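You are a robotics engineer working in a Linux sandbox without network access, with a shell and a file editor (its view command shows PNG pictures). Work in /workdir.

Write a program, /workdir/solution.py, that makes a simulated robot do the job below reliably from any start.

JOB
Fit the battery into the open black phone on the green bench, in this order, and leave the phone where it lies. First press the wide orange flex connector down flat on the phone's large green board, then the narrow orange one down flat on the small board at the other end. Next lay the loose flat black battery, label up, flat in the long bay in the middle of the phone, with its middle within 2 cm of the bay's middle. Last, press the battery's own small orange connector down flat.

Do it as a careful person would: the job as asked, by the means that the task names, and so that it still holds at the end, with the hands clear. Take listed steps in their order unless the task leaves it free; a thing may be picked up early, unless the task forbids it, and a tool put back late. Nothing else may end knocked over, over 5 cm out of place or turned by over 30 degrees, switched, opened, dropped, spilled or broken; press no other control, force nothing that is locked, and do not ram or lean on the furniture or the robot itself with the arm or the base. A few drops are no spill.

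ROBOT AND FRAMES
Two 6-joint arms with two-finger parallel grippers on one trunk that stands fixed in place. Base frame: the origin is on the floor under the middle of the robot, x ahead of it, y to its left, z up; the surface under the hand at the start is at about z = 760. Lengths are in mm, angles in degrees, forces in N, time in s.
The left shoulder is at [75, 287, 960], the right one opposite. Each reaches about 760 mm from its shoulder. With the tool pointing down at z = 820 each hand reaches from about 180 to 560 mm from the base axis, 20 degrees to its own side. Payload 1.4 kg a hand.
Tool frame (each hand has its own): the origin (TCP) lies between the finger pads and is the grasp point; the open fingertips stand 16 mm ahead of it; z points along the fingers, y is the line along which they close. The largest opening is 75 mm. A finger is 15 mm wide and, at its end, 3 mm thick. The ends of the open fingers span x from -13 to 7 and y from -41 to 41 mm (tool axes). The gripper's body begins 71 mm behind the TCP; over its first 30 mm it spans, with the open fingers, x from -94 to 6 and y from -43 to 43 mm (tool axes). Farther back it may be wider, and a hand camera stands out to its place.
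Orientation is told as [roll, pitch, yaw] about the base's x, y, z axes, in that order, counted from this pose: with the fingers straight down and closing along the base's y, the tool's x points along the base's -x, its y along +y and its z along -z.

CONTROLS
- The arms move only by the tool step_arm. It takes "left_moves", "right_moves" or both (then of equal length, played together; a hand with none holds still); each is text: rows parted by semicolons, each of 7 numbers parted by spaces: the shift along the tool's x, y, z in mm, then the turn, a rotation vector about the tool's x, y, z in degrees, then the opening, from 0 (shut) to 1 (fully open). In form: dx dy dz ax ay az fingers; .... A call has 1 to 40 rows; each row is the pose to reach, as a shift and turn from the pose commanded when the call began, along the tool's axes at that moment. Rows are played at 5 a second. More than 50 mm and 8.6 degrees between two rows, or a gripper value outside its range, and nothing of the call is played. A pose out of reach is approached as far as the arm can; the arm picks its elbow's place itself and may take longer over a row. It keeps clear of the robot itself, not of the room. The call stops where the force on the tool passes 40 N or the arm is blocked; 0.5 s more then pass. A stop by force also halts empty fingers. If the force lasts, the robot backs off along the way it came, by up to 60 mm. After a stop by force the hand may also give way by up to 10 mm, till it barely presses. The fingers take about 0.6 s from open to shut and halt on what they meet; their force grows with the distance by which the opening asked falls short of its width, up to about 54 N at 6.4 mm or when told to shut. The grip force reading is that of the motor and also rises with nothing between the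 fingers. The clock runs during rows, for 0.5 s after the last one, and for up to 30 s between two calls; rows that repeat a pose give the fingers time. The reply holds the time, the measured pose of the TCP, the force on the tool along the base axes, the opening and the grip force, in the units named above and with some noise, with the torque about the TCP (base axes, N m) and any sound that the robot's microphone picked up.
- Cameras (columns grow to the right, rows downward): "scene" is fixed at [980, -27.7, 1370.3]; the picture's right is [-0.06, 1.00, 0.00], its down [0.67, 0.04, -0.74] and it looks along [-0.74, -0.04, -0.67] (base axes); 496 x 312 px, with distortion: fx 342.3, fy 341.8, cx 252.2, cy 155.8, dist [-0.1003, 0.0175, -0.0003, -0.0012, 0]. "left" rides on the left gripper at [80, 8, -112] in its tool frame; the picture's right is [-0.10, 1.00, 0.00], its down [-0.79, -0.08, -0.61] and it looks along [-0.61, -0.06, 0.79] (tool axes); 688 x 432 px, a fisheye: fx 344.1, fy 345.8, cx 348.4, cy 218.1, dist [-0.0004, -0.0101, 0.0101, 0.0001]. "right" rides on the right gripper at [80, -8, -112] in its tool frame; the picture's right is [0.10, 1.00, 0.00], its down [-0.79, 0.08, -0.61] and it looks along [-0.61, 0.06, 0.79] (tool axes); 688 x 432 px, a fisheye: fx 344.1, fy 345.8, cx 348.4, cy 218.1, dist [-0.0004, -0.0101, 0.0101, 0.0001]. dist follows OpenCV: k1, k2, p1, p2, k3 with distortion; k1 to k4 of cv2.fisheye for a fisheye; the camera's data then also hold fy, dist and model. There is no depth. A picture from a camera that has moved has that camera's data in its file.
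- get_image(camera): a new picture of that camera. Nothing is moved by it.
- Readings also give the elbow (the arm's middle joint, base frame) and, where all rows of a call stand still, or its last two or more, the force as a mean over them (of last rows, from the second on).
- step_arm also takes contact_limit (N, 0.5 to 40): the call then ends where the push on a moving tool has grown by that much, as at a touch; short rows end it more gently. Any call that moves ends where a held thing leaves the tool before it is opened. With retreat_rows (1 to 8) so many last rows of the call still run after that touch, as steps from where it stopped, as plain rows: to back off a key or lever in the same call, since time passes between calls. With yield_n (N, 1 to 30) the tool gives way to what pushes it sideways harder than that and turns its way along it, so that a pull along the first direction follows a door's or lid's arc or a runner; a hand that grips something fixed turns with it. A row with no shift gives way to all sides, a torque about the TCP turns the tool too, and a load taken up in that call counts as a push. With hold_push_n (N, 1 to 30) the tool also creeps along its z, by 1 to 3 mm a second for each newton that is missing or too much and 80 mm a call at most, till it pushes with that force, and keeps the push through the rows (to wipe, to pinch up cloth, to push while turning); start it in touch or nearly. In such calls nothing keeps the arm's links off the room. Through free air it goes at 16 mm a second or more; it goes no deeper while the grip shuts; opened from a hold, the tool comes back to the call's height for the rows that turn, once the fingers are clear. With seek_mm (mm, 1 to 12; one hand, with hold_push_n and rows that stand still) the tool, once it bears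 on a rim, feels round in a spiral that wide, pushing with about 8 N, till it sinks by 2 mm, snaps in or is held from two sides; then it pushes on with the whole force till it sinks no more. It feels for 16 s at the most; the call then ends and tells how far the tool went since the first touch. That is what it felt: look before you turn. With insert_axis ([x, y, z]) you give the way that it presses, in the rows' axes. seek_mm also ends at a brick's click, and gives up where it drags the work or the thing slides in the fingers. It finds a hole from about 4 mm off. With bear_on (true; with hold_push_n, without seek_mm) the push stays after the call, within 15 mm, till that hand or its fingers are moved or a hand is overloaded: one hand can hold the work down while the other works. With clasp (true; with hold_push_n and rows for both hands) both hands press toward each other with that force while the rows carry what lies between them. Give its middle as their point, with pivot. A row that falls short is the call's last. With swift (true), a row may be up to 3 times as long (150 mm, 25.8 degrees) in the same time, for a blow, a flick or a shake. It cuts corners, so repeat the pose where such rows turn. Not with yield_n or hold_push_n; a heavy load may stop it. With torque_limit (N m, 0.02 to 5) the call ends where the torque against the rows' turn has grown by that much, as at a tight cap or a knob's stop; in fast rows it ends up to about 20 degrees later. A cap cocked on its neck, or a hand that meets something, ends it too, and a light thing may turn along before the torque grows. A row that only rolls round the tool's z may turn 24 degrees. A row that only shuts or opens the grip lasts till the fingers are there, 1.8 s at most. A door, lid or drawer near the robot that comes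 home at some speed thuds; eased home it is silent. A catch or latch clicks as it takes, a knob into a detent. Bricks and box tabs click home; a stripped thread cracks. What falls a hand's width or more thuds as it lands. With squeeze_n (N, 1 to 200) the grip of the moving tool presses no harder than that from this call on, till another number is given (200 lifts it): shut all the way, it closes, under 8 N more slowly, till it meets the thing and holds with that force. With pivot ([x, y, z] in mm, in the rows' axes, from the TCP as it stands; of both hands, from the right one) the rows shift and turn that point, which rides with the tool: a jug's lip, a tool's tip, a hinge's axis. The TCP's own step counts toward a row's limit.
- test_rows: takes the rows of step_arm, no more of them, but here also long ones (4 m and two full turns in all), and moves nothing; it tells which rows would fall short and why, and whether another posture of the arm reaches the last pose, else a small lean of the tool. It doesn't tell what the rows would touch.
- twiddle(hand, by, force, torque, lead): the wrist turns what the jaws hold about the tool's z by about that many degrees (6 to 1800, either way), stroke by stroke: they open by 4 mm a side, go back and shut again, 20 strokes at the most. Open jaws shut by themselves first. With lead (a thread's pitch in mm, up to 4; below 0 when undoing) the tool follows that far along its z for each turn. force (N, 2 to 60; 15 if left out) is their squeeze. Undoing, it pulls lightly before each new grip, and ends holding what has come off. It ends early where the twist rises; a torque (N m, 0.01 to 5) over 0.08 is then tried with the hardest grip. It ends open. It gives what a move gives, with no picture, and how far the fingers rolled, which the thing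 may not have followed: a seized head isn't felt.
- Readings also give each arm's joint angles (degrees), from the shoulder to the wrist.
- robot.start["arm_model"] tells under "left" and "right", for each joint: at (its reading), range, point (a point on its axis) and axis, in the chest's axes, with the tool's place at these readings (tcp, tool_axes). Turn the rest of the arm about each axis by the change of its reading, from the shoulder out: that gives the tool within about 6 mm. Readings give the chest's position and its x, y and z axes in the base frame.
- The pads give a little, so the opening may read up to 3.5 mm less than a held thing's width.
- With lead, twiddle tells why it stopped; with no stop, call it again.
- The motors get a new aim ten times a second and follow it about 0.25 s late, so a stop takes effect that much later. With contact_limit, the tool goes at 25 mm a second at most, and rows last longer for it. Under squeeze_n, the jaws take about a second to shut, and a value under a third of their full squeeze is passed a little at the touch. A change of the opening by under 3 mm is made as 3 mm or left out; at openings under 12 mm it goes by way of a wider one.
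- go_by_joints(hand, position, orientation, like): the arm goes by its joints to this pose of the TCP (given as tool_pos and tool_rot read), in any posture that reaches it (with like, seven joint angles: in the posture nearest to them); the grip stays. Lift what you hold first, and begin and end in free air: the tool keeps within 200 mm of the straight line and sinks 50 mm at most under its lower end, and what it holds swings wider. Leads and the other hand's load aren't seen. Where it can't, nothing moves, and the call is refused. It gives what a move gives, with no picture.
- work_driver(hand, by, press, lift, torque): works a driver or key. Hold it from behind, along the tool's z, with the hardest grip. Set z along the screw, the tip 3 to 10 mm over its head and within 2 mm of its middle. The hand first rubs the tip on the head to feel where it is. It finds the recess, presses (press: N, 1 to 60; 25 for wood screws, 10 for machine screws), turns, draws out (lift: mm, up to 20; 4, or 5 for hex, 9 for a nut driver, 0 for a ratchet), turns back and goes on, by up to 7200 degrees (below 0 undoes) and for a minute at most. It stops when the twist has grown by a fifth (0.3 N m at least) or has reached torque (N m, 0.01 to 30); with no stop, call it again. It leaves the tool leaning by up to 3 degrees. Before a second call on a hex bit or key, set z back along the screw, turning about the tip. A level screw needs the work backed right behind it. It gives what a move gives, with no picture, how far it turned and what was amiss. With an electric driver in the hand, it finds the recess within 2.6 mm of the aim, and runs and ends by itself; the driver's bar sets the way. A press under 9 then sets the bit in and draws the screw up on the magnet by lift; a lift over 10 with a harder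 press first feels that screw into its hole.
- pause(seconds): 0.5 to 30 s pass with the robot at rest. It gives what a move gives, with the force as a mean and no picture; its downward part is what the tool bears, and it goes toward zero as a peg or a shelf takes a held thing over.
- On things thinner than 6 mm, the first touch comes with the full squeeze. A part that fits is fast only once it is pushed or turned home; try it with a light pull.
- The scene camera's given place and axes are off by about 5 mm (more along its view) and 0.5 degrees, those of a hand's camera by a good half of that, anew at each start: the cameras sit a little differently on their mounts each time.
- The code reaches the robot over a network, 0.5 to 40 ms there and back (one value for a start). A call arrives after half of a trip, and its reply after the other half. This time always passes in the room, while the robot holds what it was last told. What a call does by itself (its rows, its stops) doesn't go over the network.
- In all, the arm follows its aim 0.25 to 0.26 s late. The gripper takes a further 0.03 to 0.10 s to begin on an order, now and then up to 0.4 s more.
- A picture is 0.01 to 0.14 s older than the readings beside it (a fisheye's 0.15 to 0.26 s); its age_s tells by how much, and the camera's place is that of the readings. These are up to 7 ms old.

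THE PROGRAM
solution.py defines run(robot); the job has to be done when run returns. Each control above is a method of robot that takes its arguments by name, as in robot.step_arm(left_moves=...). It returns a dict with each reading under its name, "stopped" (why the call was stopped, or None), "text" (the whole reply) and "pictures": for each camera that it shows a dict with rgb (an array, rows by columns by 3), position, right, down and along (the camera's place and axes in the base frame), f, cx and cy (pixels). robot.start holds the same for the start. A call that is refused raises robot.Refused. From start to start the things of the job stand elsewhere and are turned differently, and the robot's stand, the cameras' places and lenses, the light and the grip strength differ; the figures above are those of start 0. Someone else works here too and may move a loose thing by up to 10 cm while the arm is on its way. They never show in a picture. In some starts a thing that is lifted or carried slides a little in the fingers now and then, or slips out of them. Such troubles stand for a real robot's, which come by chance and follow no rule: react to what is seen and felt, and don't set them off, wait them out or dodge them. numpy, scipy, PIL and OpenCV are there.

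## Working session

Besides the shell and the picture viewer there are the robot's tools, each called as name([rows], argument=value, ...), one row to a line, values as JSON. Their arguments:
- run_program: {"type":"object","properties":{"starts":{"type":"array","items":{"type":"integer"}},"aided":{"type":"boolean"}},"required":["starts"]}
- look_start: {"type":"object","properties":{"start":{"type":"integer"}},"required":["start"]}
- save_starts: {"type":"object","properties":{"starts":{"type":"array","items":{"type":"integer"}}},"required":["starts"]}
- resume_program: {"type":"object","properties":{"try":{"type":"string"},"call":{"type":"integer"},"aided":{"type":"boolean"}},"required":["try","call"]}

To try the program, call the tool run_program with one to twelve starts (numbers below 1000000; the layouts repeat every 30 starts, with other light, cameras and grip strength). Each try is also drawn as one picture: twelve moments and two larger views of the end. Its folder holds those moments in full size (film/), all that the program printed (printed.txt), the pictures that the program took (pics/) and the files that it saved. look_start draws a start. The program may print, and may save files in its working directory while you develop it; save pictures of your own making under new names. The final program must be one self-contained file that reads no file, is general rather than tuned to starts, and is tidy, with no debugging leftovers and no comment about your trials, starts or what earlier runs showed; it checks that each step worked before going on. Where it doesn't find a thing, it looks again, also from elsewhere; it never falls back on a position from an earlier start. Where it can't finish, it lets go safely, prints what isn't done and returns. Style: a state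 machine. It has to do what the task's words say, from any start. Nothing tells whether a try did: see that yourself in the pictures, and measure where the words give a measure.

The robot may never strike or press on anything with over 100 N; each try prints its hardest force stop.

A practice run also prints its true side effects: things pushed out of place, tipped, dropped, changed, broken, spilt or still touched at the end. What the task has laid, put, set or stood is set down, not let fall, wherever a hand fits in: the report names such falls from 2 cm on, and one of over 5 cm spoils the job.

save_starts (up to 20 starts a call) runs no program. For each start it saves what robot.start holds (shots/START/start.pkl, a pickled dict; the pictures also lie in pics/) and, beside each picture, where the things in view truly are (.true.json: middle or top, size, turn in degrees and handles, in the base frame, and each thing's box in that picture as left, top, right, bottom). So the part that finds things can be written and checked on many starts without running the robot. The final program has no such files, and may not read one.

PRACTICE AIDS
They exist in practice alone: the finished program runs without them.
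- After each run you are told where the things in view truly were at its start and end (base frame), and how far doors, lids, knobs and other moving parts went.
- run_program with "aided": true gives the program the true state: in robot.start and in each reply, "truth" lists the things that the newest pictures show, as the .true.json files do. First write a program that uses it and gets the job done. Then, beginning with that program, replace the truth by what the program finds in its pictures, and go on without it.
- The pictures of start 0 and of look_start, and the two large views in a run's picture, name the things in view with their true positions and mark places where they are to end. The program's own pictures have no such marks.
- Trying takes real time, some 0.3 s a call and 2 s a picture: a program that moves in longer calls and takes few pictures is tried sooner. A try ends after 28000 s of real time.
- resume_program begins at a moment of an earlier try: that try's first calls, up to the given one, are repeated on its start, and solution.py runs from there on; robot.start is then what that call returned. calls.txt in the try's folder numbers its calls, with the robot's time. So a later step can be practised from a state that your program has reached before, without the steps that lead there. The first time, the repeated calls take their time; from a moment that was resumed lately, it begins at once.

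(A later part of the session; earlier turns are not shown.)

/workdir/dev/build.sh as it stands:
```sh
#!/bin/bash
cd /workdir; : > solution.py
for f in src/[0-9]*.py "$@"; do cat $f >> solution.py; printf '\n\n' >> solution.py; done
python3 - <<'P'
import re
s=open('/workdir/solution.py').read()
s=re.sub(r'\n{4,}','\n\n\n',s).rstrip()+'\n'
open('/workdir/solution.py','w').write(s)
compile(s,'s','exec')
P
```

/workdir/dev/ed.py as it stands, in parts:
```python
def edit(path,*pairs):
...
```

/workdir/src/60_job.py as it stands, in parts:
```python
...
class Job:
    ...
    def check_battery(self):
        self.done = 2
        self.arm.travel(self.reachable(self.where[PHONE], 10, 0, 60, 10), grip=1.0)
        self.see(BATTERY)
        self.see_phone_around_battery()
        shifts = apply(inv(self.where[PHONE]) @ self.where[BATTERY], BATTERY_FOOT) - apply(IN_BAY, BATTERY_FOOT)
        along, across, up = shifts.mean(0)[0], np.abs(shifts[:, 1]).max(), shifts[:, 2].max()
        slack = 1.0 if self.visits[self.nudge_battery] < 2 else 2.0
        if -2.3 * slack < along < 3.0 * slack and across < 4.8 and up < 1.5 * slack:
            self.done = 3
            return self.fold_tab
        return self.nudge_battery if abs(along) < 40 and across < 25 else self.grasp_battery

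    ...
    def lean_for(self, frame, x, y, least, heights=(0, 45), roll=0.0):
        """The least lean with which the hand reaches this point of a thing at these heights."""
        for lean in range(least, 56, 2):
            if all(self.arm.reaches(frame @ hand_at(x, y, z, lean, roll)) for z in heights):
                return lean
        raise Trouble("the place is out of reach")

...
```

```bash
cd /workdir; cat src/30_vision.py src/40_arm.py src/50_eye.py dev/log.py
```

```text
# ---------------------------------------------------------------- finding and fitting


class Fit:
    """A pose in the camera's frame, with the share and the number of outline points that bear it out."""

    def __init__(self, seen, share=0.0, count=0, spread=np.full(6, np.inf)):
        self.seen, self.share, self.count, self.spread = seen, share, count, spread


def edge_peaks(picture, pixels, normals, contrast, reach):
    """Along each normal: how strongly the colour changes in the expected way, and where exactly."""
    offsets = np.arange(-reach - 1.0, reach + 1.01, 0.5)
    line = pixels[:, None] + offsets[None, :, None] * normals[:, None]
    along = normals[:, None, ::-1] * [1, -1]
    profile = sum(picture.sample(line + shift * along) for shift in (-1.5, -0.5, 0.5, 1.5)) / 4
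    change = profile[:, 2:] - profile[:, :-2]
    strength = np.einsum("ntc,nc->nt", change, contrast)
    likeness = strength / (norm(change, axis=2) + 1e-3)
    before, here, after = strength[:, :-2], strength[:, 1:-1], strength[:, 2:]
    is_peak = (here >= before) & (here > after) & (here > 2.5) & (likeness[:, 1:-1] > 0.45)
    is_peak &= picture.sample(line, picture.free)[:, 2:-2] > 250
    places = offsets[2:-2] + 0.25 * (before - after) / np.minimum(before - 2 * here + after, -1e-6) * is_peak
    return np.where(is_peak, here * likeness[:, 1:-1], 0.0), places


def fit_edges(picture, model, guess, reach=8.0, leeway=(20, 20, 20, 0.15, 0.15, 0.15)):
    """Moves the model from the guessed pose until its outlines lie on the picture's edges."""
    seen, prior = guess, np.diag(1 / np.square(leeway))
    for window in (reach, max(reach / 2, 3.0), 3.0, 2.5):
        points, along, outward, contrast = model.outline(seen)
        pixels = picture.project(apply(seen, points))
        tangents = picture.project(apply(seen, points + 0.1 * along)) - pixels
        normals = tangents[:, ::-1] * [1, -1] / (norm(tangents, axis=1)[:, None] + 1e-9)
        normals *= np.sign(np.sum(normals * (picture.project(apply(seen, points + 0.1 * outward)) - pixels), 1))[:, None]
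        shown = picture.sample(pixels[:, None], picture.free)[:, 0] > 250
        if shown.sum() < 12:
            return Fit(guess)
        points, pixels, normals = points[shown], pixels[shown], normals[shown]
        strength, places = edge_peaks(picture, pixels, normals, contrast[shown], window)
        steps = np.diag([1e-2] * 3 + [1e-4] * 3)
        slopes = np.stack([np.sum(normals * (picture.project(apply(seen @ twist(step), points)) - pixels), 1)
                           / step.sum() for step in steps], 1)
        drift, move, rows = untwist(inv(guess) @ seen), np.zeros(6), np.arange(len(points))
        for width in np.geomspace(window * 0.7, max(window / 6, 0.5), 6):
            misses = places - (slopes @ move)[:, None]
            best = np.argmax(strength * np.exp(-0.5 * (misses / (width + 0.5)) ** 2), 1)
            miss, found = misses[rows, best], strength[rows, best]
            weights = found / (found + 8) / (1 + (miss / width) ** 2) ** 2 / (0.3 + width / 2) ** 2
            normal_matrix = slopes.T @ (slopes * weights[:, None]) + prior
            move = move + np.linalg.solve(normal_matrix, slopes.T @ (weights * miss) - prior @ (drift + move))
        seen = seen @ twist(move)
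    agree = (found > 4) & (np.abs(miss) < 0.9)
    return Fit(seen, agree.mean(), int(agree.sum()), np.sqrt(np.diag(inv(normal_matrix))))


def search(picture, model, level, span, step, count=3, headings=range(0, 360, 6)):
    """The likeliest poses of a thing that lies on a level plane within `span` of the origin of `level`,
    which is the plane's frame as seen from the camera. Gives (likeness, pose in the camera) pairs."""
    size = int((span + norm(model.radius)) / step)
    axis = np.arange(-size, size + 1) * step
    fine = np.arange(-size * 2, size * 2 + 1) * step / 2
    x, y = np.meshgrid(fine, fine)
    pixels = picture.project(apply(level, np.stack([x, y, np.full_like(x, model.height)], -1)))
    view = cv2.pyrDown(picture.sample(pixels))
    free = np.float32(picture.sample(pixels, picture.free)[::2, ::2] > 250)
    view = np.sqrt(view) * free[..., None]
    energy = np.sum(view * view, 2)
    top = np.sqrt(cv2.GaussianBlur(model.top_view, (0, 0), 0.7 * step / model.STEP))
    half = int(norm(model.radius) / step)
    x, y = np.meshgrid(axis[size - half:size + half + 1], axis[size - half:size + half + 1])

    def slide(image, kernel):
        return cv2.matchTemplate(image, kernel, cv2.TM_CCORR)

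    best, best_heading = -1.0, 0
    for angle in headings:
        local = np.float32((np.stack([x, y], -1) @ euler(yaw=angle)[:2, :2] - model.low) / model.STEP)
        inside = cv2.remap(np.ones(top.shape[:2], np.float32), local, None, cv2.INTER_NEAREST)
        pattern = cv2.remap(top, local, None, cv2.INTER_LINEAR, borderMode=cv2.BORDER_REPLICATE) * inside[..., None]
        area = np.maximum(slide(free, inside), 1.0)
        view_sum = np.stack([slide(view[..., c], inside) for c in range(3)], -1)
        pattern_sum = np.stack([slide(free, pattern[..., c]) for c in range(3)], -1)
        cross = slide(view, pattern) - np.sum(view_sum * pattern_sum, 2) / area
        view_spread = slide(energy, inside) - np.sum(view_sum ** 2, 2) / area
        pattern_spread = slide(free, np.sum(pattern ** 2, 2)) - np.sum(pattern_sum ** 2, 2) / area
        likeness = cross / np.sqrt((np.maximum(view_spread, 0) + area) * (np.maximum(pattern_spread, 0) + area))
        likeness *= np.minimum(area / inside.sum() / 0.7, 1.0)
        best_heading = np.where(likeness > best, angle, best_heading)
        best = np.maximum(best, likeness)
    found = []
    for _ in range(count):
        row, column = np.unravel_index(np.argmax(best), best.shape)
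        place = pose([axis[column + half], axis[row + half], 0], euler(yaw=best_heading[row, column]))
        found.append((float(best[row, column]), level @ place))
        cv2.circle(best, (int(column), int(row)), int(20 / step), -1.0, -1)
    return found
# ---------------------------------------------------------------- the arm

JOINTS = [0, 1, 3, 4, 5, 6]
TIP = np.array([6.5, 0.0, 16.0])                                 # the corner of the fingers that leads when they lean
STIFFNESS = np.radians([80.0, 80.0, 80.0, 10.0, 10.0, 10.0]) * 1000  # N mm for each degree that a joint trails
FRICTION = np.array([0.36, 0.9, 0.52, 0.38, 0.33, 0.3])          # degrees that a joint trails in free air
SCATTER = np.array([0.1, 0.17, 0.18, 0.18, 0.1, 0.1])            # degrees by which a joint misses a small step


class Trouble(Exception):
    """A step could not be done as planned."""


def hand_at(x, y, z, lean, roll=0.0, yaw=0.0):
    """The tool's pose, in a thing's frame, with the fingers' leading corner at x, y, z, leaning toward +x."""
    return pose([x, y, z], euler(roll, -lean, yaw) @ FINGERS_DOWN) @ pose(-TIP)


def gap(tool, goal):
    """From one tool pose to another, along the base's axes: the fingertip's shift (mm) and the turn (degrees)."""
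    turn = Rotation.from_matrix(goal[:3, :3] @ tool[:3, :3].T).as_rotvec(degrees=True)
    return np.r_[apply(goal, TIP) - apply(tool, TIP), turn]


def within(error, tolerance):
    """Whether a gap is near enough, for a tolerance of level mm, upright mm and degrees."""
    return norm(error / np.repeat(tolerance, [2, 1, 3])) < 1.5


class Arm:
    """One arm: its kinematics, the pose it reads and the pose it was last told to take."""

    def __init__(self, robot, side):
        self.robot, self.side = robot, side
        model = robot.start["arm_model"][side]
        self.rest = np.array(model["at"])[JOINTS]
        self.limits = np.array(model["range"])[JOINTS]
        self.limits[2, 0] = 26.0  # the elbow stays bent
        self.axes = np.array(model["axis"])[JOINTS]
        self.pivots = np.array(model["point"])[JOINTS]
        self.chest = pose(robot.start["chest position"], np.transpose(robot.start["chest axes"]))
        self.rest_tool = pose(model["tcp"], Rotation.from_matrix(np.transpose(model["tool_axes"])).as_matrix())
        self.friction, self.sag = FRICTION, np.zeros(6)
        self.read(robot.start)
        self.grip = min(self.opening / 75, 1.0)
        self.command, self.in_step = self.tool, False

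    def read(self, reply):
        self.reply = reply
        self.tool = pose(reply[self.side + "_tool_pos"], euler(*reply[self.side + "_tool_rot"]) @ FINGERS_DOWN)
        self.joints = np.array(reply[self.side + "_joint angles"])[JOINTS]
        self.opening = reply[self.side + "_grip_width"]
        self.force = np.array(reply[self.side + "_ft_force"])

    def forward(self, joints):
        """The tool's pose at these joint angles, and the fingertip's gap for one degree of each joint."""
        link, axes, pivots = self.chest, [], []
        for axis, pivot, angle in zip(self.axes, self.pivots, np.radians(joints - self.rest)):
            axes.append(link[:3, :3] @ axis)
            pivots.append(apply(link, pivot))
            turn = Rotation.from_rotvec(axis * angle).as_matrix()
            link = link @ pose(pivot - turn @ pivot, turn)
        tool = link @ self.rest_tool
        return tool, np.c_[np.radians(np.cross(axes, apply(tool, TIP) - pivots)), axes].T

    def inverse(self, goal, near=None):
        """The joint angles for this pose, or None where it is out of reach."""
        joints = np.clip(self.joints if near is None else near, *self.limits.T)
        scale = np.array([1, 1, 1, 4, 4, 4])
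        for _ in range(40):
            tool, jacobian = self.forward(joints)
            error, jacobian = gap(tool, goal) * scale, jacobian * scale[:, None]
            if norm(error) < 0.01:
                return joints
            step = np.linalg.solve(jacobian.T @ jacobian + 0.003 * np.eye(6), jacobian.T @ error)
            joints = np.clip(joints + step / max(1.0, np.abs(step).max() / 12), *self.limits.T)
        return None

    def play(self, poses, grip=None, **options):
        """Plays the poses as rows."""
        self.grip = self.grip if grip is None else grip
        for first in range(0, len(poses), 40):
            rows = []
            for goal in poses[first:first + 40]:
                step = untwist(inv(self.command) @ goal)
                rows.append(" ".join(f"{value:.3f}" for value in (*step[:3], *np.degrees(step[3:]), self.grip)))
            self.read(self.robot.step_arm(**{self.side + "_moves": "; ".join(rows)}, **options))
            self.command = goal
            if self.reply["stopped"]:
                self.command, self.in_step = self.tool, False
                raise Trouble(f"the arm was stopped: {self.reply['stopped']}")

    def play_joints(self, rows, **options):
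        self.play([self.forward(joints + self.sag)[0] for joints in rows], **options)

    def synchronise(self):
        """In free air: makes the commanded pose a known one."""
        angles = Rotation.from_matrix(self.tool[:3, :3] @ FINGERS_DOWN).as_euler("xyz", degrees=True)
        goal = self.tool
        self.read(self.robot.go_by_joints(hand=self.side, position=goal[:3, 3].tolist(), orientation=angles.tolist(),
                                          like=self.reply[self.side + "_joint angles"]))
        self.command, self.in_step = goal, True

    def bearing(self, x, y):
        """The heading from the shoulder to a place."""
        shoulder = apply(self.chest, self.pivots[0])
        return np.degrees(np.arctan2(y - shoulder[1], x - shoulder[0]))

    def reaches(self, goal, margin=12.0):
        outward = goal[:3, 3] - apply(self.chest, self.pivots[1])
        return self.inverse(pose(outward * margin / norm(outward)) @ goal) is not None

    def travel(self, *goals, pace=25.0, grip=None):
        """Moves the fingertip along straight lines through these poses, no joint faster than 20 degrees a second."""
        rows, start = [self.joints], self.tool @ pose(TIP)
        for goal in goals:
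            if self.inverse(goal) is None:
                raise Trouble("a pose is out of reach")
            step = untwist(inv(start) @ goal @ pose(TIP))
            count = int(max(norm(step[:3]) / pace, np.degrees(norm(step[3:])) / min(pace / 4, 5))) + 1
            for index in range(count):
                joints = self.inverse(start @ twist(step * (index + 1) / count) @ pose(-TIP), rows[-1])
                if joints is not None:
                    change = joints - rows[-1]
                    length = norm(self.forward(joints)[1][:3] @ change)
                    rows += list(np.linspace(rows[-1], joints, int(max(np.abs(change).max() / 4, length / 35)) + 2))[1:]
            start = goal @ pose(TIP)
        led = list(rows[1:] + np.clip(np.diff(rows, axis=0) / 0.15, -1, 1) * self.friction)
        self.play_joints(led + [led[-1], rows[-1]], grip=grip)

    def set_grip(self, grip, rows=4, **options):
        self.play([self.command] * rows, grip, **options)

    def settle(self, goal, tolerance, tries=6):
        """Small steps against the joints' friction until the gap to the goal is within the tolerance
        (level mm, upright mm, degrees). Each step moves only the joints that are worth their scatter."""
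        weights = 1 / np.repeat(tolerance, [2, 1, 3])
        for _ in range(tries):
            error = gap(self.tool, goal) * weights
            jacobian = self.forward(self.joints)[1] * weights[:, None]
            options = []
            for chosen in np.array(list(product([False, True], repeat=6))[1:]):
                columns, change = jacobian[:, chosen], np.zeros(6)
                change[chosen] = np.linalg.solve(columns.T @ columns + 0.02 * np.eye(chosen.sum()), columns.T @ error)
                options.append((norm(error - jacobian @ change) ** 2 + norm(columns * SCATTER[chosen]) ** 2, change))
            cost, change = min(options, key=lambda option: option[0])
            if norm(error) < 0.8 or cost > 0.9 * norm(error) ** 2:
                return
            self.step(change)

    def step(self, change):
        """Turns the joints by a little, leading each by its friction, and learns that friction and the sag."""
        before, sign = self.joints, np.sign(change)
        count = int(norm(self.forward(before)[1][:3] @ change) / 4 + np.abs(change).max() / 3) + 2
        ramp = [before + sign * self.friction + change * (index + 1) / count for index in range(count)]
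        self.play_joints(ramp + [ramp[-1], before + change])
        short = np.clip(before + change - self.joints, -0.4, 0.4)
        self.sag = np.clip(self.sag + 0.3 * short, -0.8, 0.8)
        self.friction = np.clip(self.friction + 0.15 * sign * short, 0.3 * FRICTION, 2.5 * FRICTION)

    def pushing(self, goal, force):
        """The joint angles to command so that the fingertip, resting at the goal, pushes with this force."""
        jacobian = self.forward(self.joints)[1]
        joints = self.joints + np.linalg.solve(jacobian.T @ jacobian + 0.003 * np.eye(6),
                                               jacobian.T @ gap(self.tool, goal))
        return joints + np.degrees(jacobian[:3].T @ force) / STIFFNESS
# ---------------------------------------------------------------- the hand's camera

FINGER_PARTS = [[(6.5, 2.0, 16), (6.5, -0.4, 16), (-6.5, -0.4, 16), (8, 6.5, -12), (8, -0.4, -12), (-33, 0, -12)],
                [(8, 6.5, -12), (8, -0.4, -12), (-33, 0, -12), (8, 12, -26), (8, 0, -26), (-46, 0, -26)],
                [(8, 12, -26), (8, 0, -26), (-46, 0, -26), (9, 27, -56), (9, 27, -70), (9, 0, -70), (-80, 0, -62)]]
GRIPPER_BODY = [(x, y, z) for x, z in ((6, -66), (30, -105)) for y in (-62, 62)]


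class Eye:
    """The camera on a hand. Poses of things are kept in the base frame as the arm's readings make it appear,
    so each new look takes up the error of the readings near the present posture."""

    def __init__(self, arm):
        self.arm = arm
        self.mount = inv(arm.tool) @ Picture(arm.robot.start["pictures"][arm.side]).camera

    def camera(self):
        return self.arm.tool @ self.mount

    def snap(self):
        return Picture(self.arm.robot.get_image(camera=self.arm.side)["pictures"][self.arm.side])

    def look(self):
        """A picture in which the gripper is masked out."""
        picture, tool = self.snap(), inv(self.mount)
        parts = [(np.array(part) + [0, self.arm.opening / 2, 0]) * [1, side, 1]
                 for part in FINGER_PARTS for side in (-1, 1)]
        for part in parts + [GRIPPER_BODY]:
            picture.free &= ~picture.shadow(apply(tool, part), 2)
        return picture

    def calibrate(self):
        """Finds where the camera truly sits from the outline of the open fingers."""
        picture, tool = self.snap(), inv(self.mount)
        fits = [fit_edges(picture, Fingers(self.arm.opening), pose([0, 0, depth]) @ tool, 14,
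                          (4, 4, 4, 0.006, 0.006, 0.006)) for depth in (0, -5, 5)]
        best = max(fits, key=lambda fit: fit.count)
        if best.share > 0.7:
            self.mount = inv(best.seen)
        return best.share > 0.7

    def follow(self, picture, model, expected, sure=False):
        """The pose of a thing near its expected one, or None. With `sure`, its tilt is already well known."""
        guess = inv(self.camera()) @ expected
        leeway = (10, 10, 5, 0.015, 0.015, 0.05) if sure else (20, 20, 20, 0.06, 0.06, 0.1)
        best = fit_edges(picture, model, guess, 6 if sure else 10, leeway)
        if best.share < 0.78:
            shifts = [pose(shift) for shift in product((-7, 0, 7), (-4, 0, 4), (-4, 4))]
            fits = [best] + [fit_edges(picture, model, guess @ shift, 10, leeway) for shift in shifts]
            best = max(fits, key=lambda fit: fit.count)
        self.fit = best
        return self.camera() @ best.seen if best.share > 0.55 and best.count > 30 else None

    def find(self, picture, model, level, span):
        """The pose of a thing that lies within `span` of the origin of the plane `level`, or None."""
        step = 2.0 if span < 150 else 2.5
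        fits = [fit_edges(picture, model, guess, 12)
                for _, guess in search(picture, model, inv(self.camera()) @ level, span, step, 4)]
        fits = [fit for fit in fits if fit.share > 0.6 and fit.count > 50
                and slope(inv(level) @ self.camera() @ fit.seen) < 20]
        if not fits:
            return None
        self.fit = max(fits, key=lambda fit: fit.count * fit.share)
        return self.camera() @ self.fit.seen
import pickle
np.set_printoptions(suppress=True,precision=1,linewidth=200)
def show(T):
    v=untwist(T); return ' '.join('%.1f'%x for x in np.r_[v[:3],np.degrees(v[3:])])
_out=open('trace.txt','w')
def note(*a): print(*a,file=_out,flush=True)
class Log:
    def __init__(s,robot):
        s.r=robot;s.start=robot.start;s.Refused=robot.Refused;s.n=0;s.truth={};s.f=open('log.pkl','wb');s.keep('start',{},robot.start)
    def keep(s,name,k,r):
        for t in r.get('truth') or []: s.truth[t['name']]=t
        r=dict(r);r['pictures']={c:{a:b for a,b in p.items() if a!='rgb'} for c,p in (r.get('pictures') or {}).items()}
        pickle.dump((s.n,name,k,r),s.f);s.f.flush()
        if r.get('heard'): note('   [%d] heard %s'%(s.n,r['heard']),r.get('right_ft_force'))
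        if r.get('stopped'): note('   [%d] STOPPED %s'%(s.n,r['stopped']))
        if 'out of reach' in r.get('text',''): note('   [%d] OUT OF REACH'%s.n)
    def __getattr__(s,name):
        def f(**k):
            r=getattr(s.r,name)(**k);s.n+=1;s.keep(name,k,r);return r
        return f
    def tr(s):
        t=s.truth;g=lambda k:(t[k].get('now') if 'now' in t[k] else '%d,%d,%d y%d t%d'%(*t[k]['centre'],t[k].get('yaw'),t[k].get('tilt'))) if k in t else '-'
        return ' | '.join(str(g(k)) for k in['wide flex connector','narrow flex connector','battery connector','open black phone','phone battery']) if t else ''
def _wrap(cls,name,after=None,before=None):
    f=getattr(cls,name)
    def g(s,*a,**k):
        if before: before(s,*a)
        r=f(s,*a,**k)
        if after: after(s,r,*a)
        return r
    g.__name__=name;setattr(cls,name,g)
_J=[]
def _upd(s,r,thing,*a):
    t=apply(inv(s.where[thing])@s.arm.tool,TIP);rel=inv(s.where[thing])@s.arm.tool@pose(rotation=FINGERS_DOWN)
    x=''
    if thing is PHONE and s.where[BATTERY] is not None and s.on_phone(): x='bay: '+show(inv(IN_BAY)@inv(s.where[PHONE])@s.where[BATTERY])
    note('  %d %s tip %s lean %s sh %.2f n %d %s'%(s.robot.n,'P' if thing is PHONE else 'B',t,Rotation.from_matrix(rel[:3,:3]).as_euler('xyz',degrees=True),s.eye.fit.share,s.eye.fit.count,x))
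_wrap(Job,'update',_upd)
_fits=open('fits.pkl','wb')
def _keepfit(s,r,thing,*a):
    pickle.dump(dict(n=s.robot.n,thing='P' if thing is PHONE else 'B',seen=s.eye.fit.seen,share=s.eye.fit.share,count=s.eye.fit.count,free=np.packbits(s.picture.free>0),mount=s.eye.mount,held=s.held is not None,on=thing is BATTERY and s.on_phone(),done=s.done,truth=dict(s.robot.truth)),_fits);_fits.flush()
_wrap(Job,'update',_keepfit)
_wrap(Flap,'angle',lambda s,r,*a:note('  angle',s.name,r,_J[0].robot.tr()))
_wrap(Eye,'calibrate',lambda s,r:note('  calibrate',r,s.mount[:3,3]))
_wrap(Eye,'find',lambda s,r,p,m,*a:note('  %d find'%s.arm.robot.n,'P' if m is PHONE else 'B',None if r is None else show(r)+' sh %.2f n %d'%(s.fit.share,s.fit.count)))
for _n in [n for n in vars(Job) if n.split('_')[0] in('make','fold','put','find','press','grasp','lay','check','nudge','drag','recover','withdraw','inspect','calibrate') and n not in('press_flex','press_on')]:
    _wrap(Job,_n,before=lambda s,*a,n=_n:note('%d == %s'%(s.robot.n,n),s.robot.tr(),'open %.1f'%s.arm.opening))
def run(robot):
    j=Job(Log(robot));_J.append(j);j.run();note('end',j.robot.n,j.robot.tr(),j.done)
```

```bash
cd /workdir; cat dev/ed.py; python3 - <<'P'
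import sys; sys.path.insert(0,'dev')
from ed import edit
edit('src/60_job.py',("up < 1.5 * slack","up < 3.5"),("range(least, 56, 2)","range(least, 49, 2)"))
P
dev/build.sh dev/log.py; grep -n "up < \|range(least" solution.py
```

```text
def edit(path,*pairs):
    s=open(path).read()
    for a,b in pairs:
        if isinstance(a,tuple):
            i=s.index(a[0]);j=s.index(a[1],i);s=s[:i]+b+s[j:]
        else:
            assert s.count(a)==1,(a,s.count(a));s=s.replace(a,b)
    open(path,'w').write(s)
778:        if -2.3 * slack < along < 3.0 * slack and across < 4.8 and up < 3.5:
848:        for lean in range(least, 49, 2):
```

run_program(starts=[47,58,39,44,51,35], aided=true)

```text
start 47: the program ran to its end; ended at 199 s after 179 calls; force stops 0; side effects: none; picture: runs/022_start47/film.png
truly, at the start (base frame, mm): wide flex connector middle [500.0, -107.0, 770.0], turned to 24.1 degrees (shut 0.0, open 100.0); narrow flex connector middle [432.0, -184.0, 770.0], turned to 22.0 degrees (shut 0.0, open 100.0); phone battery middle [617.0, -78.0, 762.0], turned -135.0 degrees; open black phone middle [473.0, -131.0, 766.0], turned -136.0 degrees; antenna lead middle [286.0, -228.0, 761.0]; charging board middle [417.0, -176.0, 767.0], turned -136.0 degrees; insulating tape roll middle [376.0, -332.0, 768.0], turned -135.0 degrees; screw tray middle [303.0, -380.0, 769.0], turned -135.0 degrees; pry stick middle [379.0, -367.0, 762.0], turned -29.0 degrees; packed screen guard middle [475.0, -129.0, 761.0], turned -136.0 degrees; main board middle [513.0, -93.0, 768.0], turned -138.0 degrees; cross-head precision screwdriver middle [370.0, -476.0, 767.0], turned -140.0 degrees; opening pick middle [293.0, -476.0, 761.0], turned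 -135.0 degrees; USB plug middle [481.0, 187.0, 745.0], turned -47.0 degrees; star precision screwdriver middle [393.0, -505.0, 767.0], turned -136.0 degrees; station power switch middle [627.0, -132.0, 859.0], turned to -11.0 degrees (shut -11.0, open 11.0)
truly, at the end (base frame, mm): wide flex connector middle [499.0, -107.0, 768.0], turned to 1.4 degrees (shut 0.0, open 100.0); narrow flex connector middle [430.0, -185.0, 768.0], turned to 1.5 degrees (shut 0.0, open 100.0); phone battery middle [460.0, -143.0, 769.0], turned -135.0 degrees; open black phone middle [471.0, -132.0, 766.0], turned -136.0 degrees; battery connector middle [513.0, -123.0, 769.0], turned to -0.0 degrees (shut 0.0, open 100.0); station power switch middle [627.0, -132.0, 859.0], turned to -11.0 degrees (shut -11.0, open 11.0); main board middle [512.0, -94.0, 767.0], turned -138.0 degrees; air dial middle [619.0, -127.0, 800.0], turned to 135.0 degrees (shut 0.0, open 270.0); packed screen guard middle [475.0, -130.0, 761.0], turned -136.0 degrees; heat dial middle [654.0, -92.0, 800.0], turned to 135.0 degrees (shut 0.0, open 270.0); charging board middle [415.0, -177.0, 767.0], turned -136.0 degrees; front camera module middle [437.0, -225.0, 762.0], turned -136.0 degrees; hot air station middle [759.0, -176.0, 844.0], turned -135.0 degrees; insulating tape roll middle [376.0, -332.0, 768.0], turned -135.0 degrees; antenna lead middle [286.0, -228.0, 761.0]; back cover middle [626.0, -357.0, 761.0], turned -132.0 degrees
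truly, parts that move: wide flex connector turns from 0 (shut) to 100 (open) degrees: 24.1 at the start, 1.2 to 24.1 on the way, 1.4 at the end; narrow flex connector turns from 0 (shut) to 100 (open) degrees: 22 at the start, 0.8 to 22 on the way, 1.5 at the end; station power switch turns from -11 (shut) to 11 (open) degrees: -11 at the start, -11 to -11 on the way, -11 at the end; spare socket switch turns from -11 (shut) to 11 (open) degrees: -11 at the start, -11 to -11 on the way, -11 at the end; air dial turns from 0 (shut) to 270 (open) degrees: 135 at the start, 135 to 135 on the way, 135 at the end; heat dial turns from 0 (shut) to 270 (open) degrees: 135 at the start, 135 to 135 on the way, 135 at the end; charger socket switch turns from -11 (shut) to 11 (open) degrees: 11 at the start, 11 to 11 on the way, 11 at the end; tweezer arm turns from 0 (shut) to 4 (open) degrees: -0 at the start, -0 to -0 on the way, -0 at the end
Trouble at drag_battery: the battery is not where it was.
The battery is fitted.

start 58: the program ran to its end; ended at 170 s after 156 calls; force stops 0; side effects: none; picture: runs/022_start58/film.png
truly, at the start (base frame, mm): wide flex connector middle [429.0, -107.0, 770.0], turned to 24.1 degrees (shut 0.0, open 100.0); narrow flex connector middle [362.0, -184.0, 770.0], turned to 22.0 degrees (shut 0.0, open 100.0); phone battery middle [547.0, -52.0, 762.0], turned -135.0 degrees; open black phone middle [402.0, -131.0, 766.0], turned -136.0 degrees; charging board middle [346.0, -176.0, 767.0], turned -136.0 degrees; front camera module middle [367.0, -225.0, 762.0], turned -135.0 degrees; packed screen guard middle [404.0, -129.0, 761.0], turned -136.0 degrees; insulating tape roll middle [306.0,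 -332.0, 768.0], turned -135.0 degrees; antenna lead middle [215.0, -228.0, 761.0]; USB plug middle [410.0, 187.0, 745.0], turned -47.0 degrees; main board middle [442.0, -93.0, 768.0], turned -138.0 degrees; station power switch middle [556.0, -132.0, 859.0], turned to -11.0 degrees (shut -11.0, open 11.0); pry stick middle [309.0, -367.0, 762.0], turned -29.0 degrees; phone charger middle [442.0, 217.0, 745.0], turned -47.0 degrees; air dial middle [549.0, -127.0, 800.0], turned to 135.0 degrees (shut 0.0, open 270.0); screw tray middle [233.0, -380.0, 769.0], turned -135.0 degrees
truly, at the end (base frame, mm): wide flex connector middle [431.0, -106.0, 768.0], turned to 1.4 degrees (shut 0.0, open 100.0); narrow flex connector middle [363.0, -184.0, 768.0], turned to 1.5 degrees (shut 0.0, open 100.0); phone battery middle [393.0, -141.0, 769.0], turned -136.0 degrees; open black phone middle [404.0, -131.0, 766.0], turned -136.0 degrees; battery connector middle [446.0, -122.0, 769.0], turned to -0.0 degrees (shut 0.0, open 100.0); station power switch middle [556.0, -132.0, 859.0], turned to -11.0 degrees (shut -11.0, open 11.0); main board middle [444.0, -92.0, 767.0], turned -138.0 degrees; air dial middle [549.0, -127.0, 800.0], turned to 135.0 degrees (shut 0.0, open 270.0); packed screen guard middle [405.0, -129.0, 761.0], turned -136.0 degrees; heat dial middle [584.0, -92.0, 800.0], turned to 135.0 degrees (shut 0.0, open 270.0); charging board middle [348.0, -176.0, 767.0], turned -136.0 degrees; front camera module middle [367.0, -225.0, 762.0], turned -135.0 degrees; hot air station middle [688.0, -176.0, 844.0], turned -135.0 degrees; insulating tape roll middle [306.0, -332.0, 768.0], turned -135.0 degrees; antenna lead middle [215.0, -228.0, 761.0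]; back cover middle [555.0, -357.0, 761.0], turned -132.0 degrees
truly, parts that move: wide flex connector turns from 0 (shut) to 100 (open) degrees: 24.1 at the start, 1.2 to 24.1 on the way, 1.4 at the end; narrow flex connector turns from 0 (shut) to 100 (open) degrees: 22 at the start, 0.3 to 22 on the way, 1.5 at the end; station power switch turns from -11 (shut) to 11 (open) degrees: -11 at the start, -11 to -11 on the way, -11 at the end; air dial turns from 0 (shut) to 270 (open) degrees: 135 at the start, 135 to 135 on the way, 135 at the end; spare socket switch turns from -11 (shut) to 11 (open) degrees: -11 at the start, -11 to -11 on the way, -11 at the end; charger socket switch turns from -11 (shut) to 11 (open) degrees: 11 at the start, 11 to 11 on the way, 11 at the end; tweezer arm turns from 0 (shut) to 4 (open) degrees: -0 at the start, -0 to -0 on the way, -0 at the end; heat dial turns from 0 (shut) to 270 (open) degrees: 135 at the start, 135 to 135 on the way, 135 at the end
The battery is fitted.

start 39: the program ran to its end; ended at 143 s after 119 calls; force stops 0; side effects: none; picture: runs/022_start39/film.png
truly, at the start (base frame, mm): wide flex connector middle [500.0, -107.0, 770.0], turned to 24.1 degrees (shut 0.0, open 100.0); phone battery middle [597.0, -41.0, 762.0], turned -135.0 degrees; open black phone middle [473.0, -131.0, 766.0], turned -136.0 degrees; antenna lead middle [286.0, -228.0, 761.0]; insulating tape roll middle [376.0, -332.0, 768.0], turned -135.0 degrees; charging board middle [417.0, -176.0, 767.0], turned -136.0 degrees; screw tray middle [303.0, -380.0, 769.0], turned -135.0 degrees; pry stick middle [379.0, -367.0, 762.0], turned -29.0 degrees; packed screen guard middle [475.0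, -129.0, 761.0], turned -136.0 degrees; cross-head precision screwdriver middle [370.0, -476.0, 767.0], turned -140.0 degrees; opening pick middle [293.0, -476.0, 761.0], turned -135.0 degrees; main board middle [513.0, -93.0, 768.0], turned -138.0 degrees; star precision screwdriver middle [393.0, -505.0, 767.0], turned -136.0 degrees; USB plug middle [481.0, 187.0, 745.0], turned -47.0 degrees; opening pick middle [272.0, -503.0, 761.0], turned -85.0 degrees; station power switch middle [627.0, -132.0, 859.0], turned to -11.0 degrees (shut -11.0, open 11.0)
truly, at the end (base frame, mm): wide flex connector middle [502.0, -106.0, 768.0], turned to 1.4 degrees (shut 0.0, open 100.0); narrow flex connector middle [433.0, -184.0, 768.0], turned to 1.5 degrees (shut 0.0, open 100.0); phone battery middle [463.0, -141.0, 769.0], turned -137.0 degrees; open black phone middle [474.0, -131.0, 766.0], turned -136.0 degrees; battery connector middle [516.0, -123.0, 769.0], turned to -0.0 degrees (shut 0.0, open 100.0); station power switch middle [627.0, -132.0, 859.0], turned to -11.0 degrees (shut -11.0, open 11.0); main board middle [515.0, -92.0, 767.0], turned -138.0 degrees; packed screen guard middle [476.0, -129.0, 761.0], turned -136.0 degrees; air dial middle [619.0, -127.0, 800.0], turned to 135.0 degrees (shut 0.0, open 270.0); heat dial middle [654.0, -92.0, 800.0], turned to 135.0 degrees (shut 0.0, open 270.0); charging board middle [418.0, -176.0, 767.0], turned -136.0 degrees; front camera module middle [438.0, -225.0, 762.0], turned -135.0 degrees; hot air station middle [759.0, -176.0, 844.0], turned -135.0 degrees; insulating tape roll middle [376.0, -332.0, 768.0], turned -135.0 degrees; antenna lead middle [286.0, -228.0, 761.0]; back cover middle [626.0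, -357.0, 761.0], turned -132.0 degrees
truly, parts that move: wide flex connector turns from 0 (shut) to 100 (open) degrees: 24.1 at the start, 1.2 to 24.1 on the way, 1.4 at the end; station power switch turns from -11 (shut) to 11 (open) degrees: -11 at the start, -11 to -11 on the way, -11 at the end; spare socket switch turns from -11 (shut) to 11 (open) degrees: -11 at the start, -11 to -11 on the way, -11 at the end; charger socket switch turns from -11 (shut) to 11 (open) degrees: 11 at the start, 11 to 11 on the way, 11 at the end; air dial turns from 0 (shut) to 270 (open) degrees: 135 at the start, 135 to 135 on the way, 135 at the end; heat dial turns from 0 (shut) to 270 (open) degrees: 135 at the start, 135 to 135 on the way, 135 at the end; narrow flex connector turns from 0 (shut) to 100 (open) degrees: 22 at the start, 0.3 to 22 on the way, 1.5 at the end; tweezer arm turns from 0 (shut) to 4 (open) degrees: -0 at the start, -0 to -0 on the way, -0 at the end
The battery is fitted.

start 44: the program ran to its end; ended at 164 s after 140 calls; force stops 0; side effects: none; picture: runs/022_start44/film.png
truly, at the start (base frame, mm): wide flex connector middle [500.0, -36.0, 770.0], turned to 24.1 degrees (shut 0.0, open 100.0); narrow flex connector middle [432.0, -113.0, 770.0], turned to 22.0 degrees (shut 0.0, open 100.0); phone battery middle [581.0, 113.0, 762.0], turned -135.0 degrees; open black phone middle [473.0, -61.0, 766.0], turned -136.0 degrees; antenna lead middle [286.0, -157.0, 761.0]; charging board middle [417.0, -106.0, 767.0], turned -136.0 degrees; packed screen guard middle [475.0, -59.0, 761.0], turned -136.0 degrees; insulating tape roll middle [376.0, -261.0, 768.0], turned -135.0 degrees; main board middle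 [513.0, -22.0, 768.0], turned -138.0 degrees; pry stick middle [379.0, -297.0, 762.0], turned -29.0 degrees; screw tray middle [303.0, -310.0, 769.0], turned -135.0 degrees; station power switch middle [627.0, -61.0, 859.0], turned to -11.0 degrees (shut -11.0, open 11.0); USB plug middle [481.0, 258.0, 745.0], turned -47.0 degrees; air dial middle [619.0, -57.0, 800.0], turned to 135.0 degrees (shut 0.0, open 270.0); cross-head precision screwdriver middle [370.0, -406.0, 767.0], turned -140.0 degrees; phone charger middle [513.0, 288.0, 745.0], turned -47.0 degrees
truly, at the end (base frame, mm): wide flex connector middle [497.0, -40.0, 768.0], turned to 1.4 degrees (shut 0.0, open 100.0); narrow flex connector middle [429.0, -118.0, 768.0], turned to 1.5 degrees (shut 0.0, open 100.0); phone battery middle [458.0, -75.0, 769.0], turned -137.0 degrees; open black phone middle [469.0, -65.0, 766.0], turned -136.0 degrees; battery connector middle [511.0, -57.0, 769.0], turned to -0.0 degrees (shut 0.0, open 100.0); station power switch middle [627.0, -61.0, 859.0], turned to -11.0 degrees (shut -11.0, open 11.0); power key middle [510.0, -80.0, 766.0], slid to -0.0 (shut 0.0, open 1.0); main board middle [509.0, -26.0, 767.0], turned -138.0 degrees; packed screen guard middle [475.0, -59.0, 761.0], turned -137.0 degrees; air dial middle [619.0, -57.0, 800.0], turned to 135.0 degrees (shut 0.0, open 270.0); charging board middle [414.0, -110.0, 767.0], turned -136.0 degrees; heat dial middle [654.0, -22.0, 800.0], turned to 135.0 degrees (shut 0.0, open 270.0); front camera module middle [438.0, -154.0, 762.0], turned -135.0 degrees; hot air station middle [759.0, -105.0, 844.0], turned -135.0 degrees; insulating tape roll middle [376.0, -261.0, 768.0], turned -135.0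 degrees; antenna lead middle [286.0, -157.0, 761.0]
truly, parts that move: wide flex connector turns from 0 (shut) to 100 (open) degrees: 24.1 at the start, 1.2 to 24.1 on the way, 1.4 at the end; narrow flex connector turns from 0 (shut) to 100 (open) degrees: 22 at the start, 0.3 to 22 on the way, 1.5 at the end; station power switch turns from -11 (shut) to 11 (open) degrees: -11 at the start, -11 to -11 on the way, -11 at the end; air dial turns from 0 (shut) to 270 (open) degrees: 135 at the start, 135 to 135 on the way, 135 at the end; spare socket switch turns from -11 (shut) to 11 (open) degrees: -11 at the start, -11 to -11 on the way, -11 at the end; charger socket switch turns from -11 (shut) to 11 (open) degrees: 11 at the start, 11 to 11 on the way, 11 at the end; heat dial turns from 0 (shut) to 270 (open) degrees: 135 at the start, 135 to 135 on the way, 135 at the end; tweezer arm turns from 0 (shut) to 4 (open) degrees: -0 at the start, -0 to -0 on the way, -0 at the end
The battery is fitted.

start 51: the program ran to its end; ended at 160 s after 129 calls; force stops 0; side effects: none; picture: runs/022_start51/film.png
truly, at the start (base frame, mm): wide flex connector middle [465.0, -1.0, 770.0], turned to 24.1 degrees (shut 0.0, open 100.0); narrow flex connector middle [397.0, -78.0, 770.0], turned to 22.0 degrees (shut 0.0, open 100.0); phone battery middle [548.0, 148.0, 762.0], turned -135.0 degrees; open black phone middle [437.0, -25.0, 766.0], turned -136.0 degrees; board brush middle [267.0, -475.0, 764.0], turned -55.0 degrees; opening pick middle [237.0, -397.0, 761.0], turned -85.0 degrees; opening pick middle [257.0, -370.0, 761.0], turned -135.0 degrees; opening pick middle [205.0, -416.0, 761.0], turned -35.0 degrees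; alcohol dabber pot middle [149.0, -467.0, 786.0], turned -135.0 degrees; star precision screwdriver middle [358.0, -399.0, 767.0], turned -136.0 degrees; cross-head precision screwdriver middle [335.0, -370.0, 767.0], turned -140.0 degrees; flat precision screwdriver middle [380.0, -427.0, 767.0], turned -132.0 degrees; USB plug middle [446.0, 293.0, 745.0], turned -47.0 degrees; screw tray middle [268.0, -274.0, 769.0], turned -135.0 degrees; phone charger middle [478.0, 323.0, 745.0], turned -47.0 degrees; screen cloth middle [358.0, -581.0, 761.0], its own corners [[353.0, -507.0, 762.0], [291.0, -584.0, 761.0], [362.0, -653.0, 761.0], [425.0, -576.0, 761.0]], 100% lying open
truly, at the end (base frame, mm): wide flex connector middle [464.0, -1.0, 768.0], turned to 1.4 degrees (shut 0.0, open 100.0); narrow flex connector middle [395.0, -79.0, 768.0], turned to 1.5 degrees (shut 0.0, open 100.0); phone battery middle [425.0, -37.0, 769.0], turned -137.0 degrees; open black phone middle [436.0, -27.0, 766.0], turned -136.0 degrees; battery connector middle [478.0, -19.0, 769.0], turned to -0.0 degrees (shut 0.0, open 100.0); station power switch middle [591.0, -26.0, 859.0], turned to -11.0 degrees (shut -11.0, open 11.0); power key middle [476.0, -41.0, 766.0], slid to -0.0 (shut 0.0, open 1.0); main board middle [476.0, 12.0, 767.0], turned -138.0 degrees; packed screen guard middle [440.0, -23.0, 761.0], turned -136.0 degrees; air dial middle [584.0, -21.0, 800.0], turned to 135.0 degrees (shut 0.0, open 270.0); heat dial middle [619.0, 14.0, 800.0], turned to 135.0 degrees (shut 0.0, open 270.0); charging board middle [380.0, -71.0, 767.0], turned -136.0 degrees; front camera module middle [402.0, -118.0, 762.0], turned -136.0 degrees; hot air station middle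 [723.0, -70.0, 844.0], turned -135.0 degrees; insulating tape roll middle [341.0, -226.0, 768.0], turned -135.0 degrees; antenna lead middle [251.0, -122.0, 761.0]
truly, parts that move: wide flex connector turns from 0 (shut) to 100 (open) degrees: 24.1 at the start, 1.2 to 24.1 on the way, 1.4 at the end; narrow flex connector turns from 0 (shut) to 100 (open) degrees: 22 at the start, 0.4 to 22 on the way, 1.5 at the end; station power switch turns from -11 (shut) to 11 (open) degrees: -11 at the start, -11 to -11 on the way, -11 at the end; air dial turns from 0 (shut) to 270 (open) degrees: 135 at the start, 135 to 135 on the way, 135 at the end; heat dial turns from 0 (shut) to 270 (open) degrees: 135 at the start, 135 to 135 on the way, 135 at the end; tweezer arm turns from 0 (shut) to 4 (open) degrees: -0 at the start, -0 to -0 on the way, -0 at the end; battery connector turns from 0 (shut) to 100 (open) degrees: 55 at the start, -0 to 55 on the way, -0 at the end; power key slides from 0 (shut) to 1 (open) mm: -0 at the start, -0 to -0 on the way, -0 at the end
The battery is fitted.

start 35: the program ran to its end; ended at 134 s after 116 calls; force stops 0; side effects: none; picture: runs/022_start35/film.png
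truly, at the start (base frame, mm): wide flex connector middle [394.0, -71.0, 770.0], turned to 24.1 degrees (shut 0.0, open 100.0); narrow flex connector middle [326.0, -148.0, 770.0], turned to 22.0 degrees (shut 0.0, open 100.0); phone battery middle [462.0, 33.0, 762.0], turned -135.0 degrees; open black phone middle [367.0, -96.0, 766.0], turned -136.0 degrees; front camera module middle [332.0, -189.0, 762.0], turned -135.0 degrees; main board middle [407.0, -57.0, 768.0], turned -138.0 degrees; charging board middle [311.0, -141.0, 767.0], turned -136.0 degrees; packed screen guard middle [369.0, -94.0, 761.0], turned -136.0 degrees; USB plug middle [375.0, 223.0, 745.0], turned -47.0 degrees; station power switch middle [521.0, -96.0, 859.0], turned to -11.0 degrees (shut -11.0, open 11.0); insulating tape roll middle [270.0, -296.0, 768.0], turned -135.0 degrees; pry stick middle [273.0, -332.0, 762.0], turned -29.0 degrees; phone charger middle [407.0, 253.0, 745.0], turned -47.0 degrees; antenna lead middle [180.0, -192.0, 761.0]; air dial middle [513.0, -92.0, 800.0], turned to 135.0 degrees (shut 0.0, open 270.0); heat dial middle [548.0, -57.0, 800.0], turned to 135.0 degrees (shut 0.0, open 270.0)
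truly, at the end (base frame, mm): wide flex connector middle [396.0, -69.0, 768.0], turned to 1.4 degrees (shut 0.0, open 100.0); narrow flex connector middle [328.0, -147.0, 768.0], turned to 1.5 degrees (shut 0.0, open 100.0); phone battery middle [358.0, -105.0, 769.0], turned -137.0 degrees; open black phone middle [368.0, -95.0, 766.0], turned -136.0 degrees; battery connector middle [411.0, -86.0, 769.0], turned to -0.0 degrees (shut 0.0, open 100.0); station power switch middle [521.0, -96.0, 859.0], turned to -11.0 degrees (shut -11.0, open 11.0); main board middle [409.0, -56.0, 767.0], turned -138.0 degrees; air dial middle [513.0, -92.0, 800.0], turned to 135.0 degrees (shut 0.0, open 270.0); packed screen guard middle [370.0, -93.0, 761.0], turned -136.0 degrees; heat dial middle [548.0, -57.0, 800.0], turned to 135.0 degrees (shut 0.0, open 270.0); charging board middle [313.0, -139.0, 767.0], turned -136.0 degrees; front camera module middle [332.0, -189.0, 762.0], turned -135.0 degrees; hot air station middle [653.0, -141.0, 844.0], turned -135.0 degrees; insulating tape roll middle [270.0, -296.0, 768.0], turned -135.0 degrees; spare socket switch middle [365.0, 317.0, 739.0], turned to -11.0 degrees (shut -11.0, open 11.0); antenna lead middle [180.0, -192.0, 761.0]
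truly, parts that move: wide flex connector turns from 0 (shut) to 100 (open) degrees: 24.1 at the start, 1.2 to 24.1 on the way, 1.4 at the end; narrow flex connector turns from 0 (shut) to 100 (open) degrees: 22 at the start, 0.3 to 22 on the way, 1.5 at the end; station power switch turns from -11 (shut) to 11 (open) degrees: -11 at the start, -11 to -11 on the way, -11 at the end; air dial turns from 0 (shut) to 270 (open) degrees: 135 at the start, 135 to 135 on the way, 135 at the end; heat dial turns from 0 (shut) to 270 (open) degrees: 135 at the start, 135 to 135 on the way, 135 at the end; spare socket switch turns from -11 (shut) to 11 (open) degrees: -11 at the start, -11 to -11 on the way, -11 at the end; charger socket switch turns from -11 (shut) to 11 (open) degrees: 11 at the start, 11 to 11 on the way, 11 at the end; tweezer arm turns from 0 (shut) to 4 (open) degrees: -0 at the start, -0 to -0 on the way, -0 at the end
The battery is fitted.
```

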